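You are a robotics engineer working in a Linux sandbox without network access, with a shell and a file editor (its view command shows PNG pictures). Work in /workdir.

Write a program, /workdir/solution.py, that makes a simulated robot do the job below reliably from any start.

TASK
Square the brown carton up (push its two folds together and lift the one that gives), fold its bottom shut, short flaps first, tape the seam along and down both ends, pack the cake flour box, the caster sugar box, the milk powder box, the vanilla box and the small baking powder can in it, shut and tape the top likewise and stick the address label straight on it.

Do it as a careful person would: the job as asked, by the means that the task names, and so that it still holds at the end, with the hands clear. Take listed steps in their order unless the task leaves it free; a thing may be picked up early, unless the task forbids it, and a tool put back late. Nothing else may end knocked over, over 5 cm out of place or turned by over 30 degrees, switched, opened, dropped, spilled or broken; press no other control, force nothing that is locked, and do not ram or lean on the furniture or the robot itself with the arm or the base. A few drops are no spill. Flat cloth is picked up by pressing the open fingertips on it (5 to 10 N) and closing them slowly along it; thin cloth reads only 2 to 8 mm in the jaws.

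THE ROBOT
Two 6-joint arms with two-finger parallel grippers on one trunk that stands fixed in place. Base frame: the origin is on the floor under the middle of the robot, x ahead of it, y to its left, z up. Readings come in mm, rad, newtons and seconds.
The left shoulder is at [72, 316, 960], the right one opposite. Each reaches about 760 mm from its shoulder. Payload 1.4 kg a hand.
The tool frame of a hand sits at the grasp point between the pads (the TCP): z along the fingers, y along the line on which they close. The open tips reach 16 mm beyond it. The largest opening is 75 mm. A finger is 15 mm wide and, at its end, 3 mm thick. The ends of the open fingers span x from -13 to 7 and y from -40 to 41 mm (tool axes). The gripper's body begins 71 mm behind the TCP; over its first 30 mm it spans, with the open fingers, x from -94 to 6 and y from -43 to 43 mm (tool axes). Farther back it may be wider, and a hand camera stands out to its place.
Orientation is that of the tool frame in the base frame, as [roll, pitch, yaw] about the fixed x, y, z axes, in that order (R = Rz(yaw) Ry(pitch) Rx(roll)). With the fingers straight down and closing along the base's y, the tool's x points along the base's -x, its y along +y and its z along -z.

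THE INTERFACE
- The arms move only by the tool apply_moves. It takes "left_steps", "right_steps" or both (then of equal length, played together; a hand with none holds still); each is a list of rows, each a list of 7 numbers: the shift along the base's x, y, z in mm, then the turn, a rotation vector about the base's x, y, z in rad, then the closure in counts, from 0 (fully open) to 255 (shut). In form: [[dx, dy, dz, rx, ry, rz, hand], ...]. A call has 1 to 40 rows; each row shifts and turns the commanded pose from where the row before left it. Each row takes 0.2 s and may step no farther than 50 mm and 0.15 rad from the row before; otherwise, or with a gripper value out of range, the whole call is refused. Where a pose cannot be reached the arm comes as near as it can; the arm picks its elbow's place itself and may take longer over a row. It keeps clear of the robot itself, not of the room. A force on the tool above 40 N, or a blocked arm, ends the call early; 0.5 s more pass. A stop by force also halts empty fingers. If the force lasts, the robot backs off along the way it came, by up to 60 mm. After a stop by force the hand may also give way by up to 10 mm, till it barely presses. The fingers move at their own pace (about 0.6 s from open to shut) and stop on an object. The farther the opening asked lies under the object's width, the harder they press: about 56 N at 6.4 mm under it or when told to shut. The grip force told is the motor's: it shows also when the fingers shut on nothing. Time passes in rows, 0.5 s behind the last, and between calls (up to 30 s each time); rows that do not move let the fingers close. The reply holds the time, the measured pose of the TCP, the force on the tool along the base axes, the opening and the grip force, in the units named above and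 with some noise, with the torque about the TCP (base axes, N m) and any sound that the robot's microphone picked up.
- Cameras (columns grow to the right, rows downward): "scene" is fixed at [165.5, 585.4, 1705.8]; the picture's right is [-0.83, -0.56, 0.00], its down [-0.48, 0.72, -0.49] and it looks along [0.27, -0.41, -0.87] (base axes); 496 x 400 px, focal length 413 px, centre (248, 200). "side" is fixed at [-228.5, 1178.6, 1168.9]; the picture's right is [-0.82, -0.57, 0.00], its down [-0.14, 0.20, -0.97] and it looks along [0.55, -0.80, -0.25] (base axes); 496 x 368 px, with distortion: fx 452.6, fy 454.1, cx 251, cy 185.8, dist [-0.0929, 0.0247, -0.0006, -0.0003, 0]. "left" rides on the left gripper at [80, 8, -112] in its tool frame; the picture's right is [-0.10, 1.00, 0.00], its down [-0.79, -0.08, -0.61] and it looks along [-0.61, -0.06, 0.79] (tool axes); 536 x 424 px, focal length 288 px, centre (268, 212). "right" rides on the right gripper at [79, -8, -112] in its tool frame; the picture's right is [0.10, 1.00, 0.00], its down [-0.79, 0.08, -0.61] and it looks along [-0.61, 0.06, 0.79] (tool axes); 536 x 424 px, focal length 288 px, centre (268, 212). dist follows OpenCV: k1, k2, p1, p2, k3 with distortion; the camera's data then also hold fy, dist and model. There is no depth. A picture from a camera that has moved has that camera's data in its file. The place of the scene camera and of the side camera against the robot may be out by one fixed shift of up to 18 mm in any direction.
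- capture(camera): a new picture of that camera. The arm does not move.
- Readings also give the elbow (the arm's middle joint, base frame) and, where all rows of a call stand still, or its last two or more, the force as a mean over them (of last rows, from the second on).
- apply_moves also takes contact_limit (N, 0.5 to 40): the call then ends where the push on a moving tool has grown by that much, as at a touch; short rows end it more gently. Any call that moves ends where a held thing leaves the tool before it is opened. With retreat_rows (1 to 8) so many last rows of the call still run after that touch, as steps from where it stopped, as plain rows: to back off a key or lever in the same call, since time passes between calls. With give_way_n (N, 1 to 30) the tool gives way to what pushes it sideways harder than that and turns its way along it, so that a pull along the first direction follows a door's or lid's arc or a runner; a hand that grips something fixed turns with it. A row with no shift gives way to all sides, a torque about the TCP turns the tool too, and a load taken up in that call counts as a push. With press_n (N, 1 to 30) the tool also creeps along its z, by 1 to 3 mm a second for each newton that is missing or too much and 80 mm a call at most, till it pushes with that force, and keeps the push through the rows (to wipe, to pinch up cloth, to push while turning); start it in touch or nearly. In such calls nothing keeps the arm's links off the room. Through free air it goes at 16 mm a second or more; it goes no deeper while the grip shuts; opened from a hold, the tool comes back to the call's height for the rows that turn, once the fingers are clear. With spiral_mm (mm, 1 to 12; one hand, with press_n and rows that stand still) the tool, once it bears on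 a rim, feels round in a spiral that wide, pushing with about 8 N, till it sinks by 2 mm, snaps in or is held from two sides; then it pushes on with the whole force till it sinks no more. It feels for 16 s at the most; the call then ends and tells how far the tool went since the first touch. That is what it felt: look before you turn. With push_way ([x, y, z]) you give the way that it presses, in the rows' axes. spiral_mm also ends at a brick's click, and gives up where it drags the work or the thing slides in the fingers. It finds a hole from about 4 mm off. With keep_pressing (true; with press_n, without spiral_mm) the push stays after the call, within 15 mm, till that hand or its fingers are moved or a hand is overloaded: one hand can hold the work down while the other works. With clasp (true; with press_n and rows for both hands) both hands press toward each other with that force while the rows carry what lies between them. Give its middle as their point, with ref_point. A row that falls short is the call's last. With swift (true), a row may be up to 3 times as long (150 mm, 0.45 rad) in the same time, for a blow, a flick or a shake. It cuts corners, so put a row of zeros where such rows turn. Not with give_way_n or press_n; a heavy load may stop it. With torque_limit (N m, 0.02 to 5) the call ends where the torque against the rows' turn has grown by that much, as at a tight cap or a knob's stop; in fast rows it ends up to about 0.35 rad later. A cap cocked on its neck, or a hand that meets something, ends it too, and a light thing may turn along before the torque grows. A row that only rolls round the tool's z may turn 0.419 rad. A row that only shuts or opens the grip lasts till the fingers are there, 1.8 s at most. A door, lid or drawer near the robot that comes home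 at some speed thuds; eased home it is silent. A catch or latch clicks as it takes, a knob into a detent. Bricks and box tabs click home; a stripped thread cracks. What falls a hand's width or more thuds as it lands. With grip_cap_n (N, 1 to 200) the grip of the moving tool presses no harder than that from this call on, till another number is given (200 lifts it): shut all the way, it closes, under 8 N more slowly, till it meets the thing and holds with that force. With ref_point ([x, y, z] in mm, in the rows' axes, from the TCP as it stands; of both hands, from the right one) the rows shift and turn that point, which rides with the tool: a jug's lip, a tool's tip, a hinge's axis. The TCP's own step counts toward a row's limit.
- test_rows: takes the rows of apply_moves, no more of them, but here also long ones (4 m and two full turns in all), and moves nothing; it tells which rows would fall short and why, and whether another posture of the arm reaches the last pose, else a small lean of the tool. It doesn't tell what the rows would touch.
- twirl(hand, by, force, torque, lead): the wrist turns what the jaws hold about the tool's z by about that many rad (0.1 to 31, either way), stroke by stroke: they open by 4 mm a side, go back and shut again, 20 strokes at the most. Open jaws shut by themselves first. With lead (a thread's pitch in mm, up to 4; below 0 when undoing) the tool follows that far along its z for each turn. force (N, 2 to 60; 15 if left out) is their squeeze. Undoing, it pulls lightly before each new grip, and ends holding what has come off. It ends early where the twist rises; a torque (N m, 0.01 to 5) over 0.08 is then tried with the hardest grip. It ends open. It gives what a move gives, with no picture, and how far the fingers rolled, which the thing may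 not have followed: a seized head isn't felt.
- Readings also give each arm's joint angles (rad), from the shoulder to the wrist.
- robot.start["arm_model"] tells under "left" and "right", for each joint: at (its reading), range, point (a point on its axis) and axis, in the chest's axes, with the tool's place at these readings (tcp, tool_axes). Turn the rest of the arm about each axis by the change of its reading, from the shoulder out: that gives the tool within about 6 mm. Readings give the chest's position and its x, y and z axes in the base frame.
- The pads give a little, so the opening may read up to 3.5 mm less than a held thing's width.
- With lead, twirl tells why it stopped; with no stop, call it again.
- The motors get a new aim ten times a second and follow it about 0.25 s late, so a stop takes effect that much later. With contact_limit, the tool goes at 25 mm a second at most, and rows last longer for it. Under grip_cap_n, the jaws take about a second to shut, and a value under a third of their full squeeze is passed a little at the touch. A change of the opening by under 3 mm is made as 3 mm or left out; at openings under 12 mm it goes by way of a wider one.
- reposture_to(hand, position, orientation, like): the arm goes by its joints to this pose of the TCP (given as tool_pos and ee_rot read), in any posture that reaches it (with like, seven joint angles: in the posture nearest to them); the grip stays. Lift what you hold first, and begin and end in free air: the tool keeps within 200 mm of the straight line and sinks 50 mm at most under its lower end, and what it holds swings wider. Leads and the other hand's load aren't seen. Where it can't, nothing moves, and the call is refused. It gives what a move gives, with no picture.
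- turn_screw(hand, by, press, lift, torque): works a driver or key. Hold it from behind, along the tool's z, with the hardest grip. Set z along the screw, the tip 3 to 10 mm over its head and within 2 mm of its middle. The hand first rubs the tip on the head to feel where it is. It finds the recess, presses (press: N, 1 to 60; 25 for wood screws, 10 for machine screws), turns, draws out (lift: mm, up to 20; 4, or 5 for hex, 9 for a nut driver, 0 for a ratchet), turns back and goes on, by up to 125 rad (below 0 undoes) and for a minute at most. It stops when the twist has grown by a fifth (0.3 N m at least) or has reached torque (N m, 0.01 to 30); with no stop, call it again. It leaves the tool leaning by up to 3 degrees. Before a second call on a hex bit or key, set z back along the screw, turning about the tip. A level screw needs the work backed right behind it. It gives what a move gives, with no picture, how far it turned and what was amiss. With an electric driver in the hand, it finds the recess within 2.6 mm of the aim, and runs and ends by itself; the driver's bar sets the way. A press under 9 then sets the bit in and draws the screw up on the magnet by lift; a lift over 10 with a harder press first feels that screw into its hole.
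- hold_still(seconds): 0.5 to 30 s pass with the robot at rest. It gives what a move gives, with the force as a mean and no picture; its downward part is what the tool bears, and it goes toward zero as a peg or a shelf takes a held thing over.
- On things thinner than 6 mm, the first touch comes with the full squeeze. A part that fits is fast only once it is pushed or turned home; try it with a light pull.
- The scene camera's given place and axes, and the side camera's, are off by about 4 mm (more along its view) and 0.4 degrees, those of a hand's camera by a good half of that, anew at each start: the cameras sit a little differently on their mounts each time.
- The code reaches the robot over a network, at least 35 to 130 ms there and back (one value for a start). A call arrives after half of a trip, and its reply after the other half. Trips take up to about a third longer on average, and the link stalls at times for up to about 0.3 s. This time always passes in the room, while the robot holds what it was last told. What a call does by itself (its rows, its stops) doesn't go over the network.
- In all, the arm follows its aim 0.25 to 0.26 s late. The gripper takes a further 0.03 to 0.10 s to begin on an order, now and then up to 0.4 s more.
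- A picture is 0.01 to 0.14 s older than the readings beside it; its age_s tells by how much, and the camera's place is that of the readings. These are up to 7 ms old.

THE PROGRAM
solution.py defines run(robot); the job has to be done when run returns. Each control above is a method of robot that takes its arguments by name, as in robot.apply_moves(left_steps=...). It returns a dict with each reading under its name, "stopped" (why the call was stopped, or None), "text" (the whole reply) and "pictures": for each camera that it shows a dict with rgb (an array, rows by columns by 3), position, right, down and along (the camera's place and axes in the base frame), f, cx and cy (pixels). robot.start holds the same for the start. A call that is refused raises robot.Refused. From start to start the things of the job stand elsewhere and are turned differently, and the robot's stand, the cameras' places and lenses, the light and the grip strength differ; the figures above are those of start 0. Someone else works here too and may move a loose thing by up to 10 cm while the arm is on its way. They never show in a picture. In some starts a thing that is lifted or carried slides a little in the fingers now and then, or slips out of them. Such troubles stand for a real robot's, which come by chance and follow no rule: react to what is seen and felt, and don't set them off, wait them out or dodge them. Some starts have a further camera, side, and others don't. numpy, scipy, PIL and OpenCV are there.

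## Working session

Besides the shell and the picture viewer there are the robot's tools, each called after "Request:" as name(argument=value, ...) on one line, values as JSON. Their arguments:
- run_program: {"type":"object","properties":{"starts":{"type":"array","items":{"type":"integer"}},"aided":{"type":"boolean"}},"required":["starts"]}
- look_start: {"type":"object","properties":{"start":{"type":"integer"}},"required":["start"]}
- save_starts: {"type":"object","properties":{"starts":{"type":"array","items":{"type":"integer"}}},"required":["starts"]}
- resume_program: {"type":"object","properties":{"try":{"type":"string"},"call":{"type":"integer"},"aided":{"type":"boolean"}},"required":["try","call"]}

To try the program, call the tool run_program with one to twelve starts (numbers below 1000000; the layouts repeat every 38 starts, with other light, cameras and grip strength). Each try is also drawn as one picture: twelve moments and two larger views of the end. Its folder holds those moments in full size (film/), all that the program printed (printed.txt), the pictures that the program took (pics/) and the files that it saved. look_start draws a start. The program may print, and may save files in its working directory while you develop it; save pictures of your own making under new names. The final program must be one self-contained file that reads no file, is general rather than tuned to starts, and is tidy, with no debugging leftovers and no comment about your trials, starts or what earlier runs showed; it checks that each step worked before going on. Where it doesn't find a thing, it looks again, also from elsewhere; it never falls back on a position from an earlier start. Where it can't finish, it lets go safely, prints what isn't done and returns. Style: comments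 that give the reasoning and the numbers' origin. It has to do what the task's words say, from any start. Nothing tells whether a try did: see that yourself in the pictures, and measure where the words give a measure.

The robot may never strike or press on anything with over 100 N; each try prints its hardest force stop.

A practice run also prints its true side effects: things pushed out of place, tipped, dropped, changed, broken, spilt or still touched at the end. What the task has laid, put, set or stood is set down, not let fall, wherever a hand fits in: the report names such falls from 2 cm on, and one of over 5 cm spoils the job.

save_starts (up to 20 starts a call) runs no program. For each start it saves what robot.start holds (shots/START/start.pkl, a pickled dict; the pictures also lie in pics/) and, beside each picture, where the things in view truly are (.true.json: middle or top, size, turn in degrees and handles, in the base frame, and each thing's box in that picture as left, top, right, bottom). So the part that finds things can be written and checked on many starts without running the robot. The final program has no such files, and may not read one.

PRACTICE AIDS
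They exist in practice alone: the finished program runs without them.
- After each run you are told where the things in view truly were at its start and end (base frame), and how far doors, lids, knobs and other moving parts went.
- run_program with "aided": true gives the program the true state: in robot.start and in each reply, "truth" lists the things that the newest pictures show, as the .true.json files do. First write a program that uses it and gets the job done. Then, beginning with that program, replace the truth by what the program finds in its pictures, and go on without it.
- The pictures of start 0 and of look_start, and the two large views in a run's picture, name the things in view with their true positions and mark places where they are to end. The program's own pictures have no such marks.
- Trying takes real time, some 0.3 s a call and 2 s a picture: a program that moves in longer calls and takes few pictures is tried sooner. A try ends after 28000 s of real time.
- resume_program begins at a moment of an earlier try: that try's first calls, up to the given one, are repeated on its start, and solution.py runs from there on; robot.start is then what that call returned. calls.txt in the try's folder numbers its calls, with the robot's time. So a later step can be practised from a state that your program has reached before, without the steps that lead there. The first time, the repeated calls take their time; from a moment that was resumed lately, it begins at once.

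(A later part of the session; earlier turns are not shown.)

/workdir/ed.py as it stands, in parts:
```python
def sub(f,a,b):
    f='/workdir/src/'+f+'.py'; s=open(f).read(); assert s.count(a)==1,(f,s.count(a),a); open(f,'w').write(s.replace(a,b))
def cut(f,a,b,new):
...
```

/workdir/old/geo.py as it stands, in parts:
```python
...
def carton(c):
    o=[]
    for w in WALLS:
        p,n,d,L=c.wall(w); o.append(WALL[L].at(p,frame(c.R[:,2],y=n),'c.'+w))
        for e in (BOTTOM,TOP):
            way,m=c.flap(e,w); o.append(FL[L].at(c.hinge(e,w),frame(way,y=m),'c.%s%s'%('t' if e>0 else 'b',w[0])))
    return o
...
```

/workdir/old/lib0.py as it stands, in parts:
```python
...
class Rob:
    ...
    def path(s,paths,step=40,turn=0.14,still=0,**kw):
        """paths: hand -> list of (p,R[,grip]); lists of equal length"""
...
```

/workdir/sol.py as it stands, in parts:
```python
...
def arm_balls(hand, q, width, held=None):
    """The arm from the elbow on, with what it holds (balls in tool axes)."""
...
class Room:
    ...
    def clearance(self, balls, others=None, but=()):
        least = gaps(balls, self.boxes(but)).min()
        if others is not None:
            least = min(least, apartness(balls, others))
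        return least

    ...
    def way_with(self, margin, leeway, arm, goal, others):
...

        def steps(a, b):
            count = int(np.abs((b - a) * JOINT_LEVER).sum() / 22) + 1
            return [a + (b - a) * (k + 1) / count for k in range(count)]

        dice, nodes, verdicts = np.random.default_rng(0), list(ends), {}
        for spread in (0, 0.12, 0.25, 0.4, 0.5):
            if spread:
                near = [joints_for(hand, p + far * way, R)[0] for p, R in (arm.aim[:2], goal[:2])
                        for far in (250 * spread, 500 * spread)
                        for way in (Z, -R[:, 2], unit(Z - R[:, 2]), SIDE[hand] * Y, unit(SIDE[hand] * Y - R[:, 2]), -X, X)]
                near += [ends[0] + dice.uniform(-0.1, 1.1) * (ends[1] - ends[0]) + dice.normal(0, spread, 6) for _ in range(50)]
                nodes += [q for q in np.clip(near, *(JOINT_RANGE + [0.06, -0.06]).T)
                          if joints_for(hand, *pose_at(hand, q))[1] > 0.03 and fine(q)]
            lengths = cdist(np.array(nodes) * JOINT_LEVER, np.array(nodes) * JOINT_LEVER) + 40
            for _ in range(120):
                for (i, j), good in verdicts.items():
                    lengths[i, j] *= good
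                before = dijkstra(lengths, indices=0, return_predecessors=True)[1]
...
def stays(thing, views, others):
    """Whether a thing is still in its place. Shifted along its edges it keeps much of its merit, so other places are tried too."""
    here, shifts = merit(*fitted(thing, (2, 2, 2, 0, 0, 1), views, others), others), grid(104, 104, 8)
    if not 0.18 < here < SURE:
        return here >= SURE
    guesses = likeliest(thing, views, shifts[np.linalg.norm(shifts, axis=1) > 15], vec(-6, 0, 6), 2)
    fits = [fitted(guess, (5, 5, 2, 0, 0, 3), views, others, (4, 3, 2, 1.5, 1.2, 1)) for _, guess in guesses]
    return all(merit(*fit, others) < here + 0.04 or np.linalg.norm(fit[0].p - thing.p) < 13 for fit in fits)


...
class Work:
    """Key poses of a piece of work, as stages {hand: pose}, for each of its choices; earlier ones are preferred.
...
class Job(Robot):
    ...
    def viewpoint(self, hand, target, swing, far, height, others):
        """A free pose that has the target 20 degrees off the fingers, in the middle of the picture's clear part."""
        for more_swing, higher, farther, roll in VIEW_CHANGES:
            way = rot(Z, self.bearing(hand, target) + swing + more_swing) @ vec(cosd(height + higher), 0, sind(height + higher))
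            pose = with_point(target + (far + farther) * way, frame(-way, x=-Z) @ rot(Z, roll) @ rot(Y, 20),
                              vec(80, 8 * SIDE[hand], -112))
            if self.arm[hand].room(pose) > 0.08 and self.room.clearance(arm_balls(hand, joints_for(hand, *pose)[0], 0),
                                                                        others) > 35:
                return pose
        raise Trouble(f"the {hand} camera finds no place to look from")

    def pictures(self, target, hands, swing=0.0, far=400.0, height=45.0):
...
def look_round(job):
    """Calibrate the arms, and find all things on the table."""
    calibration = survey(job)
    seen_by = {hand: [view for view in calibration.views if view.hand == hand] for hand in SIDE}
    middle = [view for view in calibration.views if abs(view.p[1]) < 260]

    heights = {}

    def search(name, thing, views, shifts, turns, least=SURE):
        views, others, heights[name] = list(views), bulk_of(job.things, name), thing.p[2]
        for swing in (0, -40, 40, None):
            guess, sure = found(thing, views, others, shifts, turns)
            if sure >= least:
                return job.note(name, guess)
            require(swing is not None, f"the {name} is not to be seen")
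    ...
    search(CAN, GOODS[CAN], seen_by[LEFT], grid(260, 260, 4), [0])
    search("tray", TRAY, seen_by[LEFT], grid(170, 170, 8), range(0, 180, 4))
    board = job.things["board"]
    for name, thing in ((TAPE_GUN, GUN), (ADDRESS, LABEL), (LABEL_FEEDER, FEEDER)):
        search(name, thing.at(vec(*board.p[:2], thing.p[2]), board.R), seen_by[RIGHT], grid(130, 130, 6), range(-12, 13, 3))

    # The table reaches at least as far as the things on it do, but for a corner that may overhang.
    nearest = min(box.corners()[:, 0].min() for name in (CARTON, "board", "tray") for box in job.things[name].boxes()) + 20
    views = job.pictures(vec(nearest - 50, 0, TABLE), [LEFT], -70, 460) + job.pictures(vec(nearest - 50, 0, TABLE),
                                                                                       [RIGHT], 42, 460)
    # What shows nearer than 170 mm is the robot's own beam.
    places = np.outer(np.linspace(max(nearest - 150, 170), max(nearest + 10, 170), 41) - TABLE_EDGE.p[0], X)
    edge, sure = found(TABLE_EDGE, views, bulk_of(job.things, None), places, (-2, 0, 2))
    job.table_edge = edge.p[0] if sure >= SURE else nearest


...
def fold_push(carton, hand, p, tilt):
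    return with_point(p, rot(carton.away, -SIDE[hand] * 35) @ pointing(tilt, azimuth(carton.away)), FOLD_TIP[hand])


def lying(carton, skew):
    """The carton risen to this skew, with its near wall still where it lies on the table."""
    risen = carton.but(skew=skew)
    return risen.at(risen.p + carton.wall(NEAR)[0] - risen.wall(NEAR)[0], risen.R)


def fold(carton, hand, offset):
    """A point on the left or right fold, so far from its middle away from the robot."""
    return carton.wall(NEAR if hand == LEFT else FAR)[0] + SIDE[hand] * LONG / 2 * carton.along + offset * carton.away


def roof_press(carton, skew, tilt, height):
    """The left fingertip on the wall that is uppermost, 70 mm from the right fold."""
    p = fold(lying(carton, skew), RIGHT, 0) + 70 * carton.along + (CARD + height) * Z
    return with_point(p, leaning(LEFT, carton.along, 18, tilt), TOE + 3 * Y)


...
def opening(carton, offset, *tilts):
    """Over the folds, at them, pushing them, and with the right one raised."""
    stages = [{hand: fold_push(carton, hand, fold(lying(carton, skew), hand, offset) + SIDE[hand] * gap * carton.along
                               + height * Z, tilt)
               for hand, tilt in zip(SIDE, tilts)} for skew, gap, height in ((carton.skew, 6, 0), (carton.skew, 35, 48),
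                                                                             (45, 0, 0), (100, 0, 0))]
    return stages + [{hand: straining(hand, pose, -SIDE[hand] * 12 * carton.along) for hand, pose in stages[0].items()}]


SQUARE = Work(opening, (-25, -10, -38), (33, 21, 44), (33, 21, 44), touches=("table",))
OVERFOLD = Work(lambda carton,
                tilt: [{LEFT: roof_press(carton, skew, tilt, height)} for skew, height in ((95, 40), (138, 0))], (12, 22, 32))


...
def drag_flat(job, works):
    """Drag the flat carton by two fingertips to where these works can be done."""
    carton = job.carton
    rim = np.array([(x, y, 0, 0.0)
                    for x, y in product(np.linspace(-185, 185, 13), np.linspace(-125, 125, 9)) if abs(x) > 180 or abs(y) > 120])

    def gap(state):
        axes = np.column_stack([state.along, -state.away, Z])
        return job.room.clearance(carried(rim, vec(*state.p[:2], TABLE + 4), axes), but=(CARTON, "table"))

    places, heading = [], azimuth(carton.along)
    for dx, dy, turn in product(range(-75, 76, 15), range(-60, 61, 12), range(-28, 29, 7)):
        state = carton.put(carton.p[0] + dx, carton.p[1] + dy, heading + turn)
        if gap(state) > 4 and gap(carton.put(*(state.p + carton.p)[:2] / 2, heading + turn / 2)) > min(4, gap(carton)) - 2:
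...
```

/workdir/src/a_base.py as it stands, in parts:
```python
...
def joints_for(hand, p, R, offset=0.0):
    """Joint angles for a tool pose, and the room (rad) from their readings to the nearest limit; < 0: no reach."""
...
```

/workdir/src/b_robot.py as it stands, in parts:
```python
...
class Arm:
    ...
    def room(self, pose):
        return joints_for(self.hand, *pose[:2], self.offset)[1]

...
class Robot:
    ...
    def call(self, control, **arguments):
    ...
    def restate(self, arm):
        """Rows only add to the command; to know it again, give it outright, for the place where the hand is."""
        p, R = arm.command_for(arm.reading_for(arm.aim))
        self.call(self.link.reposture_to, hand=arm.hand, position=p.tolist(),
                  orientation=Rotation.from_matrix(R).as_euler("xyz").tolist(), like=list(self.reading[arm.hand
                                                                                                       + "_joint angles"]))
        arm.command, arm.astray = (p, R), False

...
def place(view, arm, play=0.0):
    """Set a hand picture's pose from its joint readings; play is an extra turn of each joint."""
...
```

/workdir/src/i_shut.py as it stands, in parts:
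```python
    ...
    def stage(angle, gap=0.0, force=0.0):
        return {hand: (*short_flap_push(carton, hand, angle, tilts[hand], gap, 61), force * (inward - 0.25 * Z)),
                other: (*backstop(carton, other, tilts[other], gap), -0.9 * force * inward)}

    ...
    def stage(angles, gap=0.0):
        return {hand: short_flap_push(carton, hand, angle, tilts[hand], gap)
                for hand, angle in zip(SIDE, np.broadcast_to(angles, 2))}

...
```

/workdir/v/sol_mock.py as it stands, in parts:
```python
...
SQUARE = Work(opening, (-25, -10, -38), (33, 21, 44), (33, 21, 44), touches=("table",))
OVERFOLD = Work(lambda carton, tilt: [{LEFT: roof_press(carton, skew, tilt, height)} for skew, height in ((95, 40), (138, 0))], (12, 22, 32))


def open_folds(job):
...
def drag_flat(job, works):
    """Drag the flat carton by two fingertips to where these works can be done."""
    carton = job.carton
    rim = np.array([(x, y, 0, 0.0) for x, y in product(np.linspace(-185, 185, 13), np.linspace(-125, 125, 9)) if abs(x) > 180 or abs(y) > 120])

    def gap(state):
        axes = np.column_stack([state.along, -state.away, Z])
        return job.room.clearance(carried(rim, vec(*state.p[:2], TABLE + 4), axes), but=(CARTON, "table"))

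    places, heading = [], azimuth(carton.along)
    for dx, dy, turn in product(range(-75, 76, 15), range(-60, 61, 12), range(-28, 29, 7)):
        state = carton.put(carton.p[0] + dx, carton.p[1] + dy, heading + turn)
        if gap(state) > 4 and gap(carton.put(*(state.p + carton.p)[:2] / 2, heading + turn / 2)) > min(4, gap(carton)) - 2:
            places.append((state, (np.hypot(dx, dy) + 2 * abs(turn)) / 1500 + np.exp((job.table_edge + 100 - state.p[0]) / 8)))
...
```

```bash
cd /workdir && cat ed.py && cat > /tmp/tidy1.py <<'E'
import sys; sys.path.insert(0,'/workdir')
from ed import *
sub('b_robot','''        self.call(self.link.reposture_to, hand=arm.hand, position=p.tolist(),
                  orientation=Rotation.from_matrix(R).as_euler("xyz").tolist(), like=list(self.reading[arm.hand
                                                                                                       + "_joint angles"]))
''','''        self.call(self.link.reposture_to, hand=arm.hand, position=p.tolist(),
                  orientation=Rotation.from_matrix(R).as_euler("xyz").tolist(),
                  like=list(self.reading[arm.hand + "_joint angles"]))
''')
sub('b_room','''                near = [joints_for(hand, p + far * way, R)[0] for p, R in (arm.aim[:2], goal[:2])
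                        for far in (250 * spread, 500 * spread)
''','''                near = [joints_for(hand, p + far * way, R)[0]
                        for p, R in (arm.aim[:2], goal[:2]) for far in (250 * spread, 500 * spread)
''')
sub('c_sight','''    """Whether a thing is still in its place. Shifted along its edges it keeps much of its merit, so other places are tried too."""
''','''    """Whether a thing is still in its place.

    Shifted along its edges it keeps much of its merit, so other places are tried too.
    """
''')
sub('g_job','''            if self.arm[hand].room(pose) > 0.08 and self.room.clearance(arm_balls(hand, joints_for(hand, *pose)[0], 0),
                                                                        others) > 35:
                return pose
''','''            if self.arm[hand].room(pose) > 0.08:
                if self.room.clearance(arm_balls(hand, joints_for(hand, *pose)[0], 0), others) > 35:
                    return pose
''')
sub('g_job','''    views = job.pictures(vec(nearest - 50, 0, TABLE), [LEFT], -70, 460) + job.pictures(vec(nearest - 50, 0, TABLE),
                                                                                       [RIGHT], 42, 460)
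''','''    target = vec(nearest - 50, 0, TABLE)
    views = job.pictures(target, [LEFT], -70, 460) + job.pictures(target, [RIGHT], 42, 460)
''')
sub('g_job','''    middle = [view for view in calibration.views if abs(view.p[1]) < 260]

    heights''','''    middle = [view for view in calibration.views if abs(view.p[1]) < 260]
    heights''')
sub('h_erect','''    stages = [{hand: fold_push(carton, hand, fold(lying(carton, skew), hand, offset) + SIDE[hand] * gap * carton.along
                               + height * Z, tilt)
               for hand, tilt in zip(SIDE, tilts)} for skew, gap, height in ((carton.skew, 6, 0), (carton.skew, 35, 48),
                                                                             (45, 0, 0), (100, 0, 0))]
    return stages +''','''    def stage(skew, gap=0.0, height=0.0):
        spots = (fold(lying(carton, skew), hand, offset) + s * gap * carton.along + height * Z for hand, s in SIDE.items())
        return {hand: fold_push(carton, hand, spot, tilt) for hand, spot, tilt in zip(SIDE, spots, tilts)}

    stages = [stage(carton.skew, 6), stage(carton.skew, 35, 48), stage(45), stage(100)]
    return stages +''')
sub('h_erect','''OVERFOLD = Work(lambda carton,
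                tilt: [{LEFT: roof_press(carton, skew, tilt, height)} for skew, height in ((95, 40), (138, 0))], (12, 22, 32))
''','''OVERFOLD = Work(lambda carton, tilt: [{LEFT: roof_press(carton, skew, tilt, height)} for skew, height in ((95, 40), (138, 0))],
                (12, 22, 32))
''')
sub('h_erect','''    rim = np.array([(x, y, 0, 0.0)
                    for x, y in product(np.linspace(-185, 185, 13), np.linspace(-125, 125, 9)) if abs(x) > 180 or abs(y) > 120])
''','''    rim = np.array([(x, y, 0, 0.0) for x, y in product(np.linspace(-185, 185, 13), np.linspace(-125, 125, 9))
                    if abs(x) > 180 or abs(y) > 120])
''')
E
python3 /tmp/tidy1.py; cat src/i_shut.py src/j_tape.py
```

```text
def sub(f,a,b):
    f='/workdir/src/'+f+'.py'; s=open(f).read(); assert s.count(a)==1,(f,s.count(a),a); open(f,'w').write(s.replace(a,b))
def cut(f,a,b,new):
    """replace from the start of a up to the start of b (None: end)"""
    f='/workdir/src/'+f+'.py'; s=open(f).read(); assert s.count(a)==1,(f,s.count(a),a); i=s.index(a); j=len(s) if b is None else s.index(b,i+1); open(f,'w').write(s[:i]+new+s[j:])
# ----------------------------------------------------------------------------------------------
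# Folding an end shut. Each flap is creased beyond its place and held, since it springs back.
# ----------------------------------------------------------------------------------------------
SHORT_TILTS = {LEFT: (22, 10, 34), RIGHT: (26, 36, 46)}
FLAT_ENOUGH = 84    # a long flap jams against the side of a short one that stands up more than this


def backstop(carton, hand, tilt, gap):
    """The fingertip on its end wall, just under the crease."""
    return short_flap_push(carton, hand, 0, tilt, gap, -14)


def short_flap_work(hand):
    def stages(carton, tilt):
        before = short_flap_push(carton, hand, min(carton.flaps[UP, hand], 0), tilt, 20, 61)
        pushes = [short_flap_push(carton, hand, angle, tilt) for angle in (45, 90, 120, 160)]
        return [{hand: pose} for pose in (before, backstop(carton, hand, tilt, 15), *pushes)]

    return Work(stages, SHORT_TILTS[hand])


SHORT_FLAP = {hand: short_flap_work(hand) for hand in SIDE}


def ready_for_short_flaps(job):
    arrange(job, SHORT_FLAP.values(), shutting(job))
    for arm in job.arm.values():
        arm.grip, arm.touch = SHUT, TIP
    return job.carton, {hand: job.choose(SHORT_FLAP[hand])[0] for hand in SIDE}


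def bend_short_flap(job, hand):
    """A fresh crease takes 3 N, and less than 1 N slides the carton: the other hand backs it.

    The flap is pushed down a little as well, or the two pushes would tip the carton.
    """
    (carton, tilts), other = ready_for_short_flaps(job), OTHER[hand]
    first, inward = carton.flaps[UP, hand], -SIDE[hand] * carton.along

    def stage(angle, gap=0.0, force=0.0):
        return {hand: (*short_flap_push(carton, hand, angle, tilts[hand], gap, 61), force * (inward - 0.25 * Z)),
                other: (*backstop(carton, other, tilts[other], gap), -0.9 * force * inward)}

    job.approach({either: pose[:2] for either, pose in stage(first, 24).items()})
    job.lead_both(stage(first, -2), speed=70, wait=1)
    angles = first + vec(0.035, 0.07, 0.19, 0.33, 0.53, 0.76, 1) * (92 - first)
    job.lead_both(*(stage(angle, -2, force) for angle, force in zip(angles, (2, 4.5, 5, 5, 3.5, 1.5, 0))), speed=50, wait=5)
    job.lead_both(stage(60), stage(35, 6), stage(25, 30), speed=90)
    job.locate(CARTON, carton.folded(**{hand: 42}))
    require(bent(job.carton, hand), "the flap did not keep its crease")


def bent(carton, hand):
    return carton.flaps[UP, hand] > 15


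def fold_short_flaps(job, deep):
    """Once both are bent they are pushed on together, so that the pushes cancel."""
    carton, tilts = ready_for_short_flaps(job)

    def stage(angles, gap=0.0):
        return {hand: short_flap_push(carton, hand, angle, tilts[hand], gap)
                for hand, angle in zip(SIDE, np.broadcast_to(angles, 2))}

    first = [carton.flaps[UP, hand] for hand in SIDE]
    job.approach(stage(first, 22))
    job.lead_both(*map(stage, np.linspace(first, [deep, deep], 8)), speed=90, wait=2)
    job.pause(CREEP)
    rest = 0.55 * deep
    job.lead_both(*map(stage, np.linspace(deep, rest - 10, 5)[1:]), stage(rest - 10, 30), speed=90)
    carton = job.locate(CARTON, carton.folded(left=rest, right=rest))
    require(min(carton.flaps[UP, hand] for hand in SIDE) > 35, "a short flap is not folded")


def end_pinch(carton, wall, angle):
    """The left jaws round a long flap's end: turned about the seam, they bend it without pushing the carton."""
    return flap_pinch(carton, wall, angle, 76 if wall == NEAR else 79, 98, 55)


# The far flap cannot go as far as the near one, for the hand would meet that.
CREASED_TO = {NEAR: (74, 70, 66), FAR: (54, 50, 46)}


def creasing(wall):
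    def stages(carton, most):
        first = carton.flaps[UP, wall]
        return [{LEFT: backed(end_pinch(carton, wall, angle), by)}
                for angle, by in ((first, 50), (first, 0), (0.6 * most, 50), (0.5 * most, 0), (most, 0))]

    return Work(stages, CREASED_TO[wall])


CREASE = {wall: creasing(wall) for wall in (NEAR, FAR)}


def short_flap_hold(carton, twist, lean, height):
    """The right hand's sloping side across both short flaps, out of the near flap's way."""
    return sole_down(carton.top + 31 * carton.away + height * Z, rot(Z, twist) @ carton.away, lean)


HOLD_SHORT_FLAPS = Work(lambda carton, lean,
                        twist: [{RIGHT: short_flap_hold(carton, twist, lean, height)} for height in (-6, 80)],
                        (10, 15), (88, 80, 96))


def crease(job, wall):
    flaps = job.carton.flaps
    # Over the goods the short flaps cannot be creased enough to stay down: the right hand holds them.
    hold = max(flaps[UP, NEAR], flaps[UP, FAR]) < 20 and min(flaps[UP, hand] for hand in SIDE) < FLAT_ENOUGH
    arrange(job, [CREASE[wall]] + [HOLD_SHORT_FLAPS] * int(hold), [CREASE[FAR], FLATTEN, *TAPING])
    carton, arm, (most,) = job.carton, job.arm[LEFT], job.choose(CREASE[wall])
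    first, rest = carton.flaps[UP, wall], 0.58 * most
    goals = {LEFT: backed(end_pinch(carton, wall, first), 48)}
    if hold:
        lean, twist = job.choose(HOLD_SHORT_FLAPS)
        job.arm[RIGHT].grip, job.arm[RIGHT].touch = SHUT, SOLE
        job.approach({RIGHT: short_flap_hold(carton, twist, lean, 62)})
        job.lead(RIGHT, short_flap_hold(carton, twist, lean, 35), (*short_flap_hold(carton, twist, lean, -6), -4 * Z),
                 speed=60, wait=1)
        job.note(CARTON, carton.folded(left=90, right=90))
        goals[RIGHT] = job.arm[RIGHT].aim
    arm.grip, arm.touch = jaws(32), 0 * Z
    job.approach(goals, still=(RIGHT,))
    job.lead(LEFT, end_pinch(carton, wall, first), speed=70, wait=1)
    job.grip({LEFT: SHUT}, wait=5)
    require(1 < arm.width < 6, "the fingers missed the flap")
    # Pressing down with 5 N keeps the carton on the table.
    angles = np.linspace(first, most, 9)
    job.lead(LEFT, *((*end_pinch(carton, wall, angle), -5 * Z) for angle in angles[:5]), speed=60, wait=int(hold))
    if hold:
        job.lead(RIGHT, (*short_flap_hold(carton, twist, lean, 10), 0 * Z), short_flap_hold(carton, twist, lean, 80), speed=100)
        job.travel({RIGHT: PARKED[RIGHT]})
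    job.lead(LEFT, *(end_pinch(carton, wall, angle) for angle in angles[5:]), speed=60, wait=1)
    job.pause(CREEP / 2)
    job.lead(LEFT, end_pinch(carton, wall, (most + rest) / 2), (*end_pinch(carton, wall, rest), 0 * Z), speed=70)
    job.grip({LEFT: jaws(30)}, wait=3)
    job.lead(LEFT, backed(end_pinch(carton, wall, rest), 50))
    job.locate(CARTON, job.carton.folded(**{wall: 0.5 * most}))
    require(creased(job.carton, wall), "the flap did not keep its crease")


def creased(carton, wall):
    """Pressed from above, two flaps that both stand steeper than some 30 degrees lock under the hand."""
    return carton.flaps[UP, wall] > (33 if wall == NEAR else 16)


def long_flap_press(carton, twist, height, aside=0.0):
    """The left hand's sloping side across the edges of both long flaps."""
    return sole_down(carton.top + 55 * carton.along + aside * carton.away + height * Z, rot(Z, twist) @ carton.away, 15)


FLATTEN = Work(lambda carton, twist: [{LEFT: long_flap_press(carton, twist, height)} for height in (0, 90)], (15, 5, 25))


def flatten(job):
    """Press both long flaps right down, so that they spring back no farther than the jaws can span."""
    arrange(job, [FLATTEN], TAPING)
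    carton, arm, (twist,) = job.carton, job.arm[LEFT], job.choose(FLATTEN)
    near, far = carton.flaps[UP, NEAR], carton.flaps[UP, FAR]
    first, second = FLAP * cosd(min(near, far)), FLAP * cosd(max(near, far))
    # The hand follows the arc of the edge that it meets first; else friction would drag the carton along.
    aside = FLAP * (sind(near) - sind(far))
    arm.grip, arm.touch = SHUT, SOLE
    job.approach({LEFT: long_flap_press(carton, twist, first + 22, aside)})
    job.lead(LEFT, (*long_flap_press(carton, twist, first - 6, aside), -Z), speed=40, wait=1)
    job.lead(LEFT, *((*long_flap_press(carton, twist, height), -force * Z)
                     for height, force in ((second - 8, 8), (min(36, second - 16), 13), (0, 13))), speed=25, wait=1)
    job.pause(CREEP)
    job.lead(LEFT, *((*long_flap_press(carton, twist, height), -force * Z) for height, force in ((25, 3), (45, 0), (75, 0))),
             speed=70)
    job.locate(CARTON, carton.folded(near=50, far=50, left=88, right=88))
    require(flattened(job.carton), "the long flaps stand up too far")


def flattened(carton):
    return carton.flaps[UP, NEAR] + carton.flaps[UP, FAR] > 80 and min(carton.flaps[UP, NEAR], carton.flaps[UP, FAR]) > 36


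def shutting(job):
    """All that is done to an end, for which one place is best."""
    return [*SHORT_FLAP.values(), *CREASE.values(), FLATTEN, *TAPING] + [HOLD_SHORT_FLAPS] * bool(job.packed)


def fold_shut(job, deep):
    """Short flaps first, bent in to deep degrees, then the long ones."""
    for hand in SIDE:
        job.attempt("bend a short flap", lambda: bend_short_flap(job, hand), done=lambda: bent(job.carton, hand))
    job.attempt("fold the short flaps", lambda: fold_short_flaps(job, deep))
    # The near flap comes up once more, in case folding the far one has pushed it back.
    for wall in (NEAR, FAR, NEAR):
        if not creased(job.carton, wall):
            job.attempt("fold a long flap", lambda: crease(job, wall), done=lambda: creased(job.carton, wall))
    job.attempt("press the long flaps down", lambda: flatten(job), done=lambda: flattened(job.carton))
# ----------------------------------------------------------------------------------------------
# Taping. The left hand holds the carton while the gun comes up the right end and along the seam.
# The left end is out of the gun's reach, so the carton is turned round for a second strip.
# ----------------------------------------------------------------------------------------------
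GUN_WEIGHT = 4.3    # N, as the arm reads it; it acts 10 mm ahead of the gun's middle
GUN_BALLS = np.vstack([rod(HANDLE - 62 * X, HANDLE + 58 * X, 16, 6), rod(ROLL, ROLL, 60, 1),
                       rod((100, -30, 0), (100, -30, 0), 32, 1),
                       rod(ROLLER - 16 * Z, ROLLER + 16 * Z, 14, 3)])
GUN_JAWS = 50


def has_gun(arm):
    """Its handle reads 22 mm."""
    return 18 < arm.width < 25


def grip_gun(job, grasp):
    arm = job.arm[RIGHT]
    arm.grip = jaws(GUN_JAWS)
    job.approach({RIGHT: shifted(grasp, 70 * Z)}, TAPE_GUN)
    job.gun_home = job.gun_home or job.things[TAPE_GUN]
    job.lead(RIGHT, shifted(grasp, 30 * Z), wait=1)
    job.settle(RIGHT, tries=2)
    job.lead(RIGHT, grasp, speed=80, wait=1)
    job.grip({RIGHT: SHUT}, wait=5)
    require(has_gun(arm), "the fingers missed the gun's handle")


def release_gun(job, gun):
    job.grip({RIGHT: jaws(GUN_JAWS)}, wait=3)
    job.arm[RIGHT].held = None
    job.shift(RIGHT, 80 * Z)
    return job.locate(TAPE_GUN, gun, hands=[RIGHT])


def gun_slide(gun, goal):
    """The gun's places on its way to the goal, turning about the roll."""
    turn, start, end = azimuth(gun.R.T @ goal.R[:, 0]), gun.p + gun.R @ ROLL, goal.p + goal.R @ ROLL
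    places = [(start + share * (end - start), rot(Z, share * turn) @ gun.R) for share in np.linspace(0, 1, 7)]
    return [gun.at(roll - R @ ROLL, R) for roll, R in places]


def gun_work(grasps, *choices, enough=EASY):
    """The hand at, and over, each of the poses that grasps(gun, *choice) gives."""
    return Work(lambda *choice: [{RIGHT: shifted(grasp, height * Z)} for grasp in grasps(*choice) for height in (0, 72)],
                *choices, touches=(TAPE_GUN, "board", "table"), width=GUN_JAWS, enough=enough)


TAKING_GUN = gun_work(lambda gun: [gun_grasp(gun)])


def slide_gun(job, goal):
    """A slanted hand tips the gun a little, so it is slanted only if it cannot reach it otherwise."""
    gun = job.things[TAPE_GUN]
    slant = job.choose(gun_work(lambda start, *slant: [gun_pivot_grasp(place, *slant) for place in (start, goal)],
                                (0, 12, -12, 22), (10, 25), enough=0), gun)
    grip_gun(job, gun_pivot_grasp(gun, *slant))
    job.lead(RIGHT, *(gun_pivot_grasp(place, *slant) for place in gun_slide(gun, goal)[1:]), speed=80, wait=2)
    require(gun_lies_at(release_gun(job, goal), goal), "the gun did not come along")


def gun_lies_at(gun, goal):
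    return np.linalg.norm((gun.p - goal.p)[:2]) < 18 and abs(azimuth(gun.R.T @ goal.R[:, 0])) < 8


def move_gun(job, why, goal):
    job.attempt(why, lambda: slide_gun(job, goal()), lambda: find_gun(job), lambda: gun_lies_at(job.things[TAPE_GUN], goal()))


def gun_resting_place(job):
    """As the gun lies, the wrist cannot take it the way round that taping needs: turn it, and well out of the carton's way."""
    gun, board, places = job.things[TAPE_GUN], job.things["board"], []
    if job.gun_home is None:
        for turn, ahead, right in product(range(-30, -91, -5), range(-30, 91, 15), range(-20, 81, 10)):
            R = rot(Z, turn) @ gun.R
            goal = gun.at(gun.p + gun.R @ (ROLL + vec(ahead, -right, 0)) - R @ ROLL, R)
            way = np.vstack([carried(GUN_BALLS, *place.pose) for place in gun_slide(gun, goal)[2:]])
            overhangs = (np.abs((goal.p + R @ ROLLER - board.p) @ board.R)[:2] > (165, 135)).any()
            if job.room.clearance(way, but=(TAPE_GUN, CARTON, "board", "table")) > 6:
                places.append((goal, (170 - ahead - right) / 400 - turn / 1000 + 0.6 * overhangs))
        job.gun_rest = job.best_place([TAKING_GUN, gun_work(lambda goal: [gun_pivot_grasp(goal)])], places)
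    require(job.gun_rest, "there is no room to turn the tape gun")
    return job.gun_rest


def have_gun(job, hold):
    arm, job.hold = job.arm[RIGHT], hold
    arm.load, arm.touch, arm.held = (GUN_WEIGHT, hold[0] + hold[1] @ (10 * X)), hold[0] + hold[1] @ ROLLER, carried(GUN_BALLS,
                                                                                                                    *hold)


def measure_hold(job):
    """The gun may slide or droop between the jaws. The hand's camera sees its roll, free of any error of the arm."""
    arm, (p, R) = job.arm[RIGHT], job.hold
    require(has_gun(arm), "the gun slipped out of the fingers")
    arm.held = None
    view = job.look(RIGHT)
    (view.p, view.R), view.doubt = hold_of(view, arm.pose()), ON_HAND
    for slips in ([(0, 0)], product((0, 10, 20, -10), (0, 10, 20, -10))):
        guesses = [GUN.at(rot(Y, -droop) @ p + slide * X, rot(Y, -droop) @ R) for slide, droop in slips]
        fits = [fitted(guess, (4, 1.5, 4, 1, 3, 0.3), [view], [], CLOSE_REACHES) for guess in guesses]
        gun, views = max(fits, key=lambda fit: merit(*fit, []))
        if merit(gun, views, []) > 0.33:
            return have_gun(job, gun.pose)
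    have_gun(job, job.hold)


def take_gun(job):
    if not job.suits([TAKING_GUN], find_gun(job)):
        slide_gun(job, job.gun_rest)
    gun = job.things[TAPE_GUN]
    grip_gun(job, gun_grasp(gun))
    have_gun(job, hold_of(job.forget(TAPE_GUN), gun_grasp(gun)))
    job.shift(RIGHT, 70 * Z, speed=60, wait=2)
    measure_hold(job)


def put_gun_down(job):
    job.travel({RIGHT: shifted(holding(job.gun_rest, job.hold), 70 * Z)}, wait=1)
    measure_hold(job)
    arm, pose = job.arm[RIGHT], holding(job.gun_rest, job.hold)
    job.lead(RIGHT, shifted(pose, 16 * Z), speed=80, wait=1)
    job.settle(RIGHT, tries=2)
    job.lead(RIGHT, shifted(pose, -2 * Z), speed=40, wait=1)
    arm.load = 0.0, 0 * Z
    job.lead(RIGHT, pose, speed=40, wait=1)
    release_gun(job, job.gun_rest)


def find_gun(job):
    """A gun that has slipped out lies under the hand, turned any way."""
    arm = job.arm[RIGHT]
    if arm.held is not None:
        arm.held, arm.load = None, (0.0, 0 * Z)
        job.note(TAPE_GUN, job.under_hand(RIGHT, job.gun_rest, job.hold))
    guesses = (job.things[TAPE_GUN].changed(vec(0, 0, 0, 0, 0, turn)) for turn in (0, 90, 180, 270))
    return job.locate_with(("board", LABEL_FEEDER, ADDRESS), TAPE_GUN, *guesses, hands=[RIGHT])


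STRADDLE = Work(lambda carton, lean: [{LEFT: astride(carton, height, lean)} for height in (0, 70)], (35, 42))
# The roller's way, as (along the seam, over the top, rake): to the end wall, up it, and round the corner in
# the air, since it would leap off the corner; then onto the top, along it, and up till the tape is cut.
# The tape bridges some 55 mm of card that the roller skips; this way skips 40.
TO_WALL, ON_WALL, UP_WALL = (-150, -49, -35), (-125, -49, -35), (-125, -24, -35)
STRIP_START, STRIP_END = -97, 50
ROUND_CORNER = (-128, -22, -35), (-138, -4, -30), (-132, 22, -15), (STRIP_START, 25, 5)
CUTTING = (STRIP_END, 12, 10), (STRIP_END, 46, 0), (STRIP_END - 12, 112, -20)
STRIP = Work(lambda carton: [{RIGHT: gun_grasp(gun_on(carton, *place))}
                             for place in (TO_WALL, UP_WALL, *ROUND_CORNER[2:], *CUTTING[::2])],
             touches=(TAPE_GUN,), slack=-5)    # to bear the gun, the wrist is commanded 0.05 rad beyond its place
TAPING = [STRADDLE, STRIP]


def hold_shut(job):
    """A fingertip on each long flap, 55 mm from its crease; the jaws close as the flaps go down."""
    carton, arm, (lean,) = job.carton, job.arm[LEFT], job.choose(STRADDLE)
    rest = min((carton.flaps[UP, NEAR] + carton.flaps[UP, FAR]) / 2, 80)

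    def stage(angle, force, above=0.0):
        return (*astride(carton, 55 * cosd(angle) + CARD * (sind(angle) - 1) + above, lean), -force * Z,
                jaws(2 * (FLAP - 55 * sind(angle) + CARD * cosd(angle))))

    arm.grip, arm.touch = OPEN, TOE
    job.approach({LEFT: stage(rest, 0, 34)[:2], RIGHT: job.arm[RIGHT].aim}, still=(RIGHT,))
    job.lead(LEFT, stage(rest, 0), speed=60, wait=1)
    job.lead(LEFT, *(stage(rest + share * (90 - rest), 14 * share * sind(rest + share * (90 - rest)))
                     for share in np.linspace(0.2, 1, 5)),
             stage(90, 17), speed=30, wait=2)
    job.note(CARTON, carton.folded(near=90, far=90, left=90, right=90))
    require(arm.point(TOE)[2] < carton.top[2] + 7, "the long flaps did not go down")


def rolling(job, place, aside, inward=0.0, down=0.0):
    """The waypoint that has the roller at this place, pressing toward the left end and down."""
    return *holding(gun_on(job.carton, *place, aside), job.hold), inward * job.carton.along - down * Z


def roller_offset(job):
    arm = job.arm[RIGHT]
    return arm.point(arm.touch) - job.carton.top


def roll_braced(job, waypoints, force, **options):
    """The left hand meets the gun's push on the end wall with a force that rises to this."""
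    brace = [(*job.arm[LEFT].aim, -17 * Z - force * (k == len(waypoints)) * job.carton.along)
             for k in range(1, len(waypoints) + 1)]
    job.follow({RIGHT: waypoints, LEFT: brace}, **options)


def tape_up_wall(job):
    """The tape takes within 10 mm of the middle, and then rips off its roll audibly. Returns how far aside that was."""
    job.travel({RIGHT: rolling(job, TO_WALL, 0)[:2]}, wait=1)
    measure_hold(job)
    drift = 0.0
    for seam in (0, 0, -8, 8):
        aside, job.heard = seam - drift, ""
        job.lead(RIGHT, rolling(job, TO_WALL, aside))
        job.settle(RIGHT, tries=2)
        # It takes on a wall from 4.5 N and on the top from 3 N; the joints' friction may swallow 3 N more.
        roll_braced(job, [rolling(job, ON_WALL, aside, force) for force in (0, 7.5)], 4, speed=40, wait=2)
        job.lead(RIGHT, rolling(job, UP_WALL, aside, 7.5, -0.5), speed=40, wait=1)
        if "rip" in job.heard:
            job.catch_up([RIGHT], Z)
            return seam
        drift = roller_offset(job) @ job.carton.away - aside
        roll_braced(job, [rolling(job, place, aside) for place in (UP_WALL, TO_WALL)], 0, speed=60)
    raise Trouble("the tape does not take on the end wall")


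def tape_along_top(job, seam):
    left, right, aside, down = job.arm[LEFT], job.arm[RIGHT], seam, 8.0
    roll_braced(job, [rolling(job, place, aside) for place in ROUND_CORNER], 0, speed=60, wait=1)
    job.lead(RIGHT, rolling(job, (STRIP_START, 6, 5), aside), speed=40, wait=1)
    job.lead(RIGHT, rolling(job, (STRIP_START, 10, 5), aside, 1, down), speed=40, wait=2)
    for along in (-55, -15, STRIP_END):
        require(roller_offset(job)[2] > -4, "the roller ran off the top")
        if along == STRIP_END:
            # By now the tape holds the flaps, and the left hand is in the gun's way.
            job.lead(LEFT, (*left.aim, 0 * Z), shifted(left.aim, 40 * (Z + job.carton.along)), speed=100)
            job.travel({LEFT: PARKED[LEFT]})
        aside -= 0.7 * (roller_offset(job) @ job.carton.away - seam)
        down = np.clip(down + 0.7 * (7 - GUN_WEIGHT - right.force[2]), 6, 13)
        job.lead(RIGHT, rolling(job, (along, 10, 10), aside, 1, down), speed=60, wait=2)
    job.lead(RIGHT, *(rolling(job, place, aside) for place in CUTTING), speed=100, wait=1)


def tape_on(views, points, across, normal):
    """For each point of a line on the card, whether there is tape: it is far less blue than the card 44 mm to either side."""
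    shown = np.zeros(len(points), bool)
    for view in views:
        pixels = view.project(points[:, None] + np.outer((-14, -8, 8, 14, -48, -40, 40, 48), across))
        red, _, blue = np.moveaxis(cv2.remap(cv2.blur(view.rgb, (3, 3)), np.float32(pixels), None, cv2.INTER_LINEAR)
                                   + 10.0, -1, 0)
        blueness = np.log(blue / red)
        facing = unit(view.p - points[0]) @ normal > 0.2
        shown |= facing & view.shows(pixels).all(1) & (np.median(blueness[:, 4:], 1) - np.median(blueness[:, :4], 1) > 0.15)
    return shown


def check_strip(job):
    """The strip is to run from 40 mm down the right end to beyond the middle of the top."""
    carton, views = job.locate(CARTON), []
    corner = carton.top - (LONG / 2 + CARD) * carton.along
    for swing, along in ((45, 85), (15, 45), (70, 120)):
        views += job.pictures(corner + along * carton.along - 10 * Z, [RIGHT], swing, 420)
        on_top = tape_on(views, corner + np.outer(range(10, 131, 10), carton.along), carton.away, Z)
        on_wall = tape_on(views, corner - np.outer(range(12, 41, 7), Z), carton.away, -carton.along)
        if on_top.all() and on_wall.all():
            break
    if on_top.mean() > 0.5:
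        job.note(CARTON, carton.folded(**dict.fromkeys(WALLS, 90)).but(taped=(*carton.taped, UP)))
    require(on_top.all() and on_wall.all(), "the tape has not taken everywhere")


def tape_right_half(job, later):
    arrange(job, TAPING, later)
    take_gun(job)
    hold_shut(job)
    tape_along_top(job, tape_up_wall(job))
    put_gun_down(job)
    check_strip(job)


def tape_seam(job, later):
    def look_again():
        arm = job.arm[RIGHT]
        if arm.held is not None:
            (put_gun_down if has_gun(arm) else find_gun)(job)
        job.locate(CARTON)

    job.attempt("tape the seam", lambda: tape_right_half(job, []), look_again, tries=5)
    turn_round(job, job.standing_place(TAPING, later, job.carton))
    job.attempt("tape the seam's other half", lambda: tape_right_half(job, later), look_again, tries=5)
```

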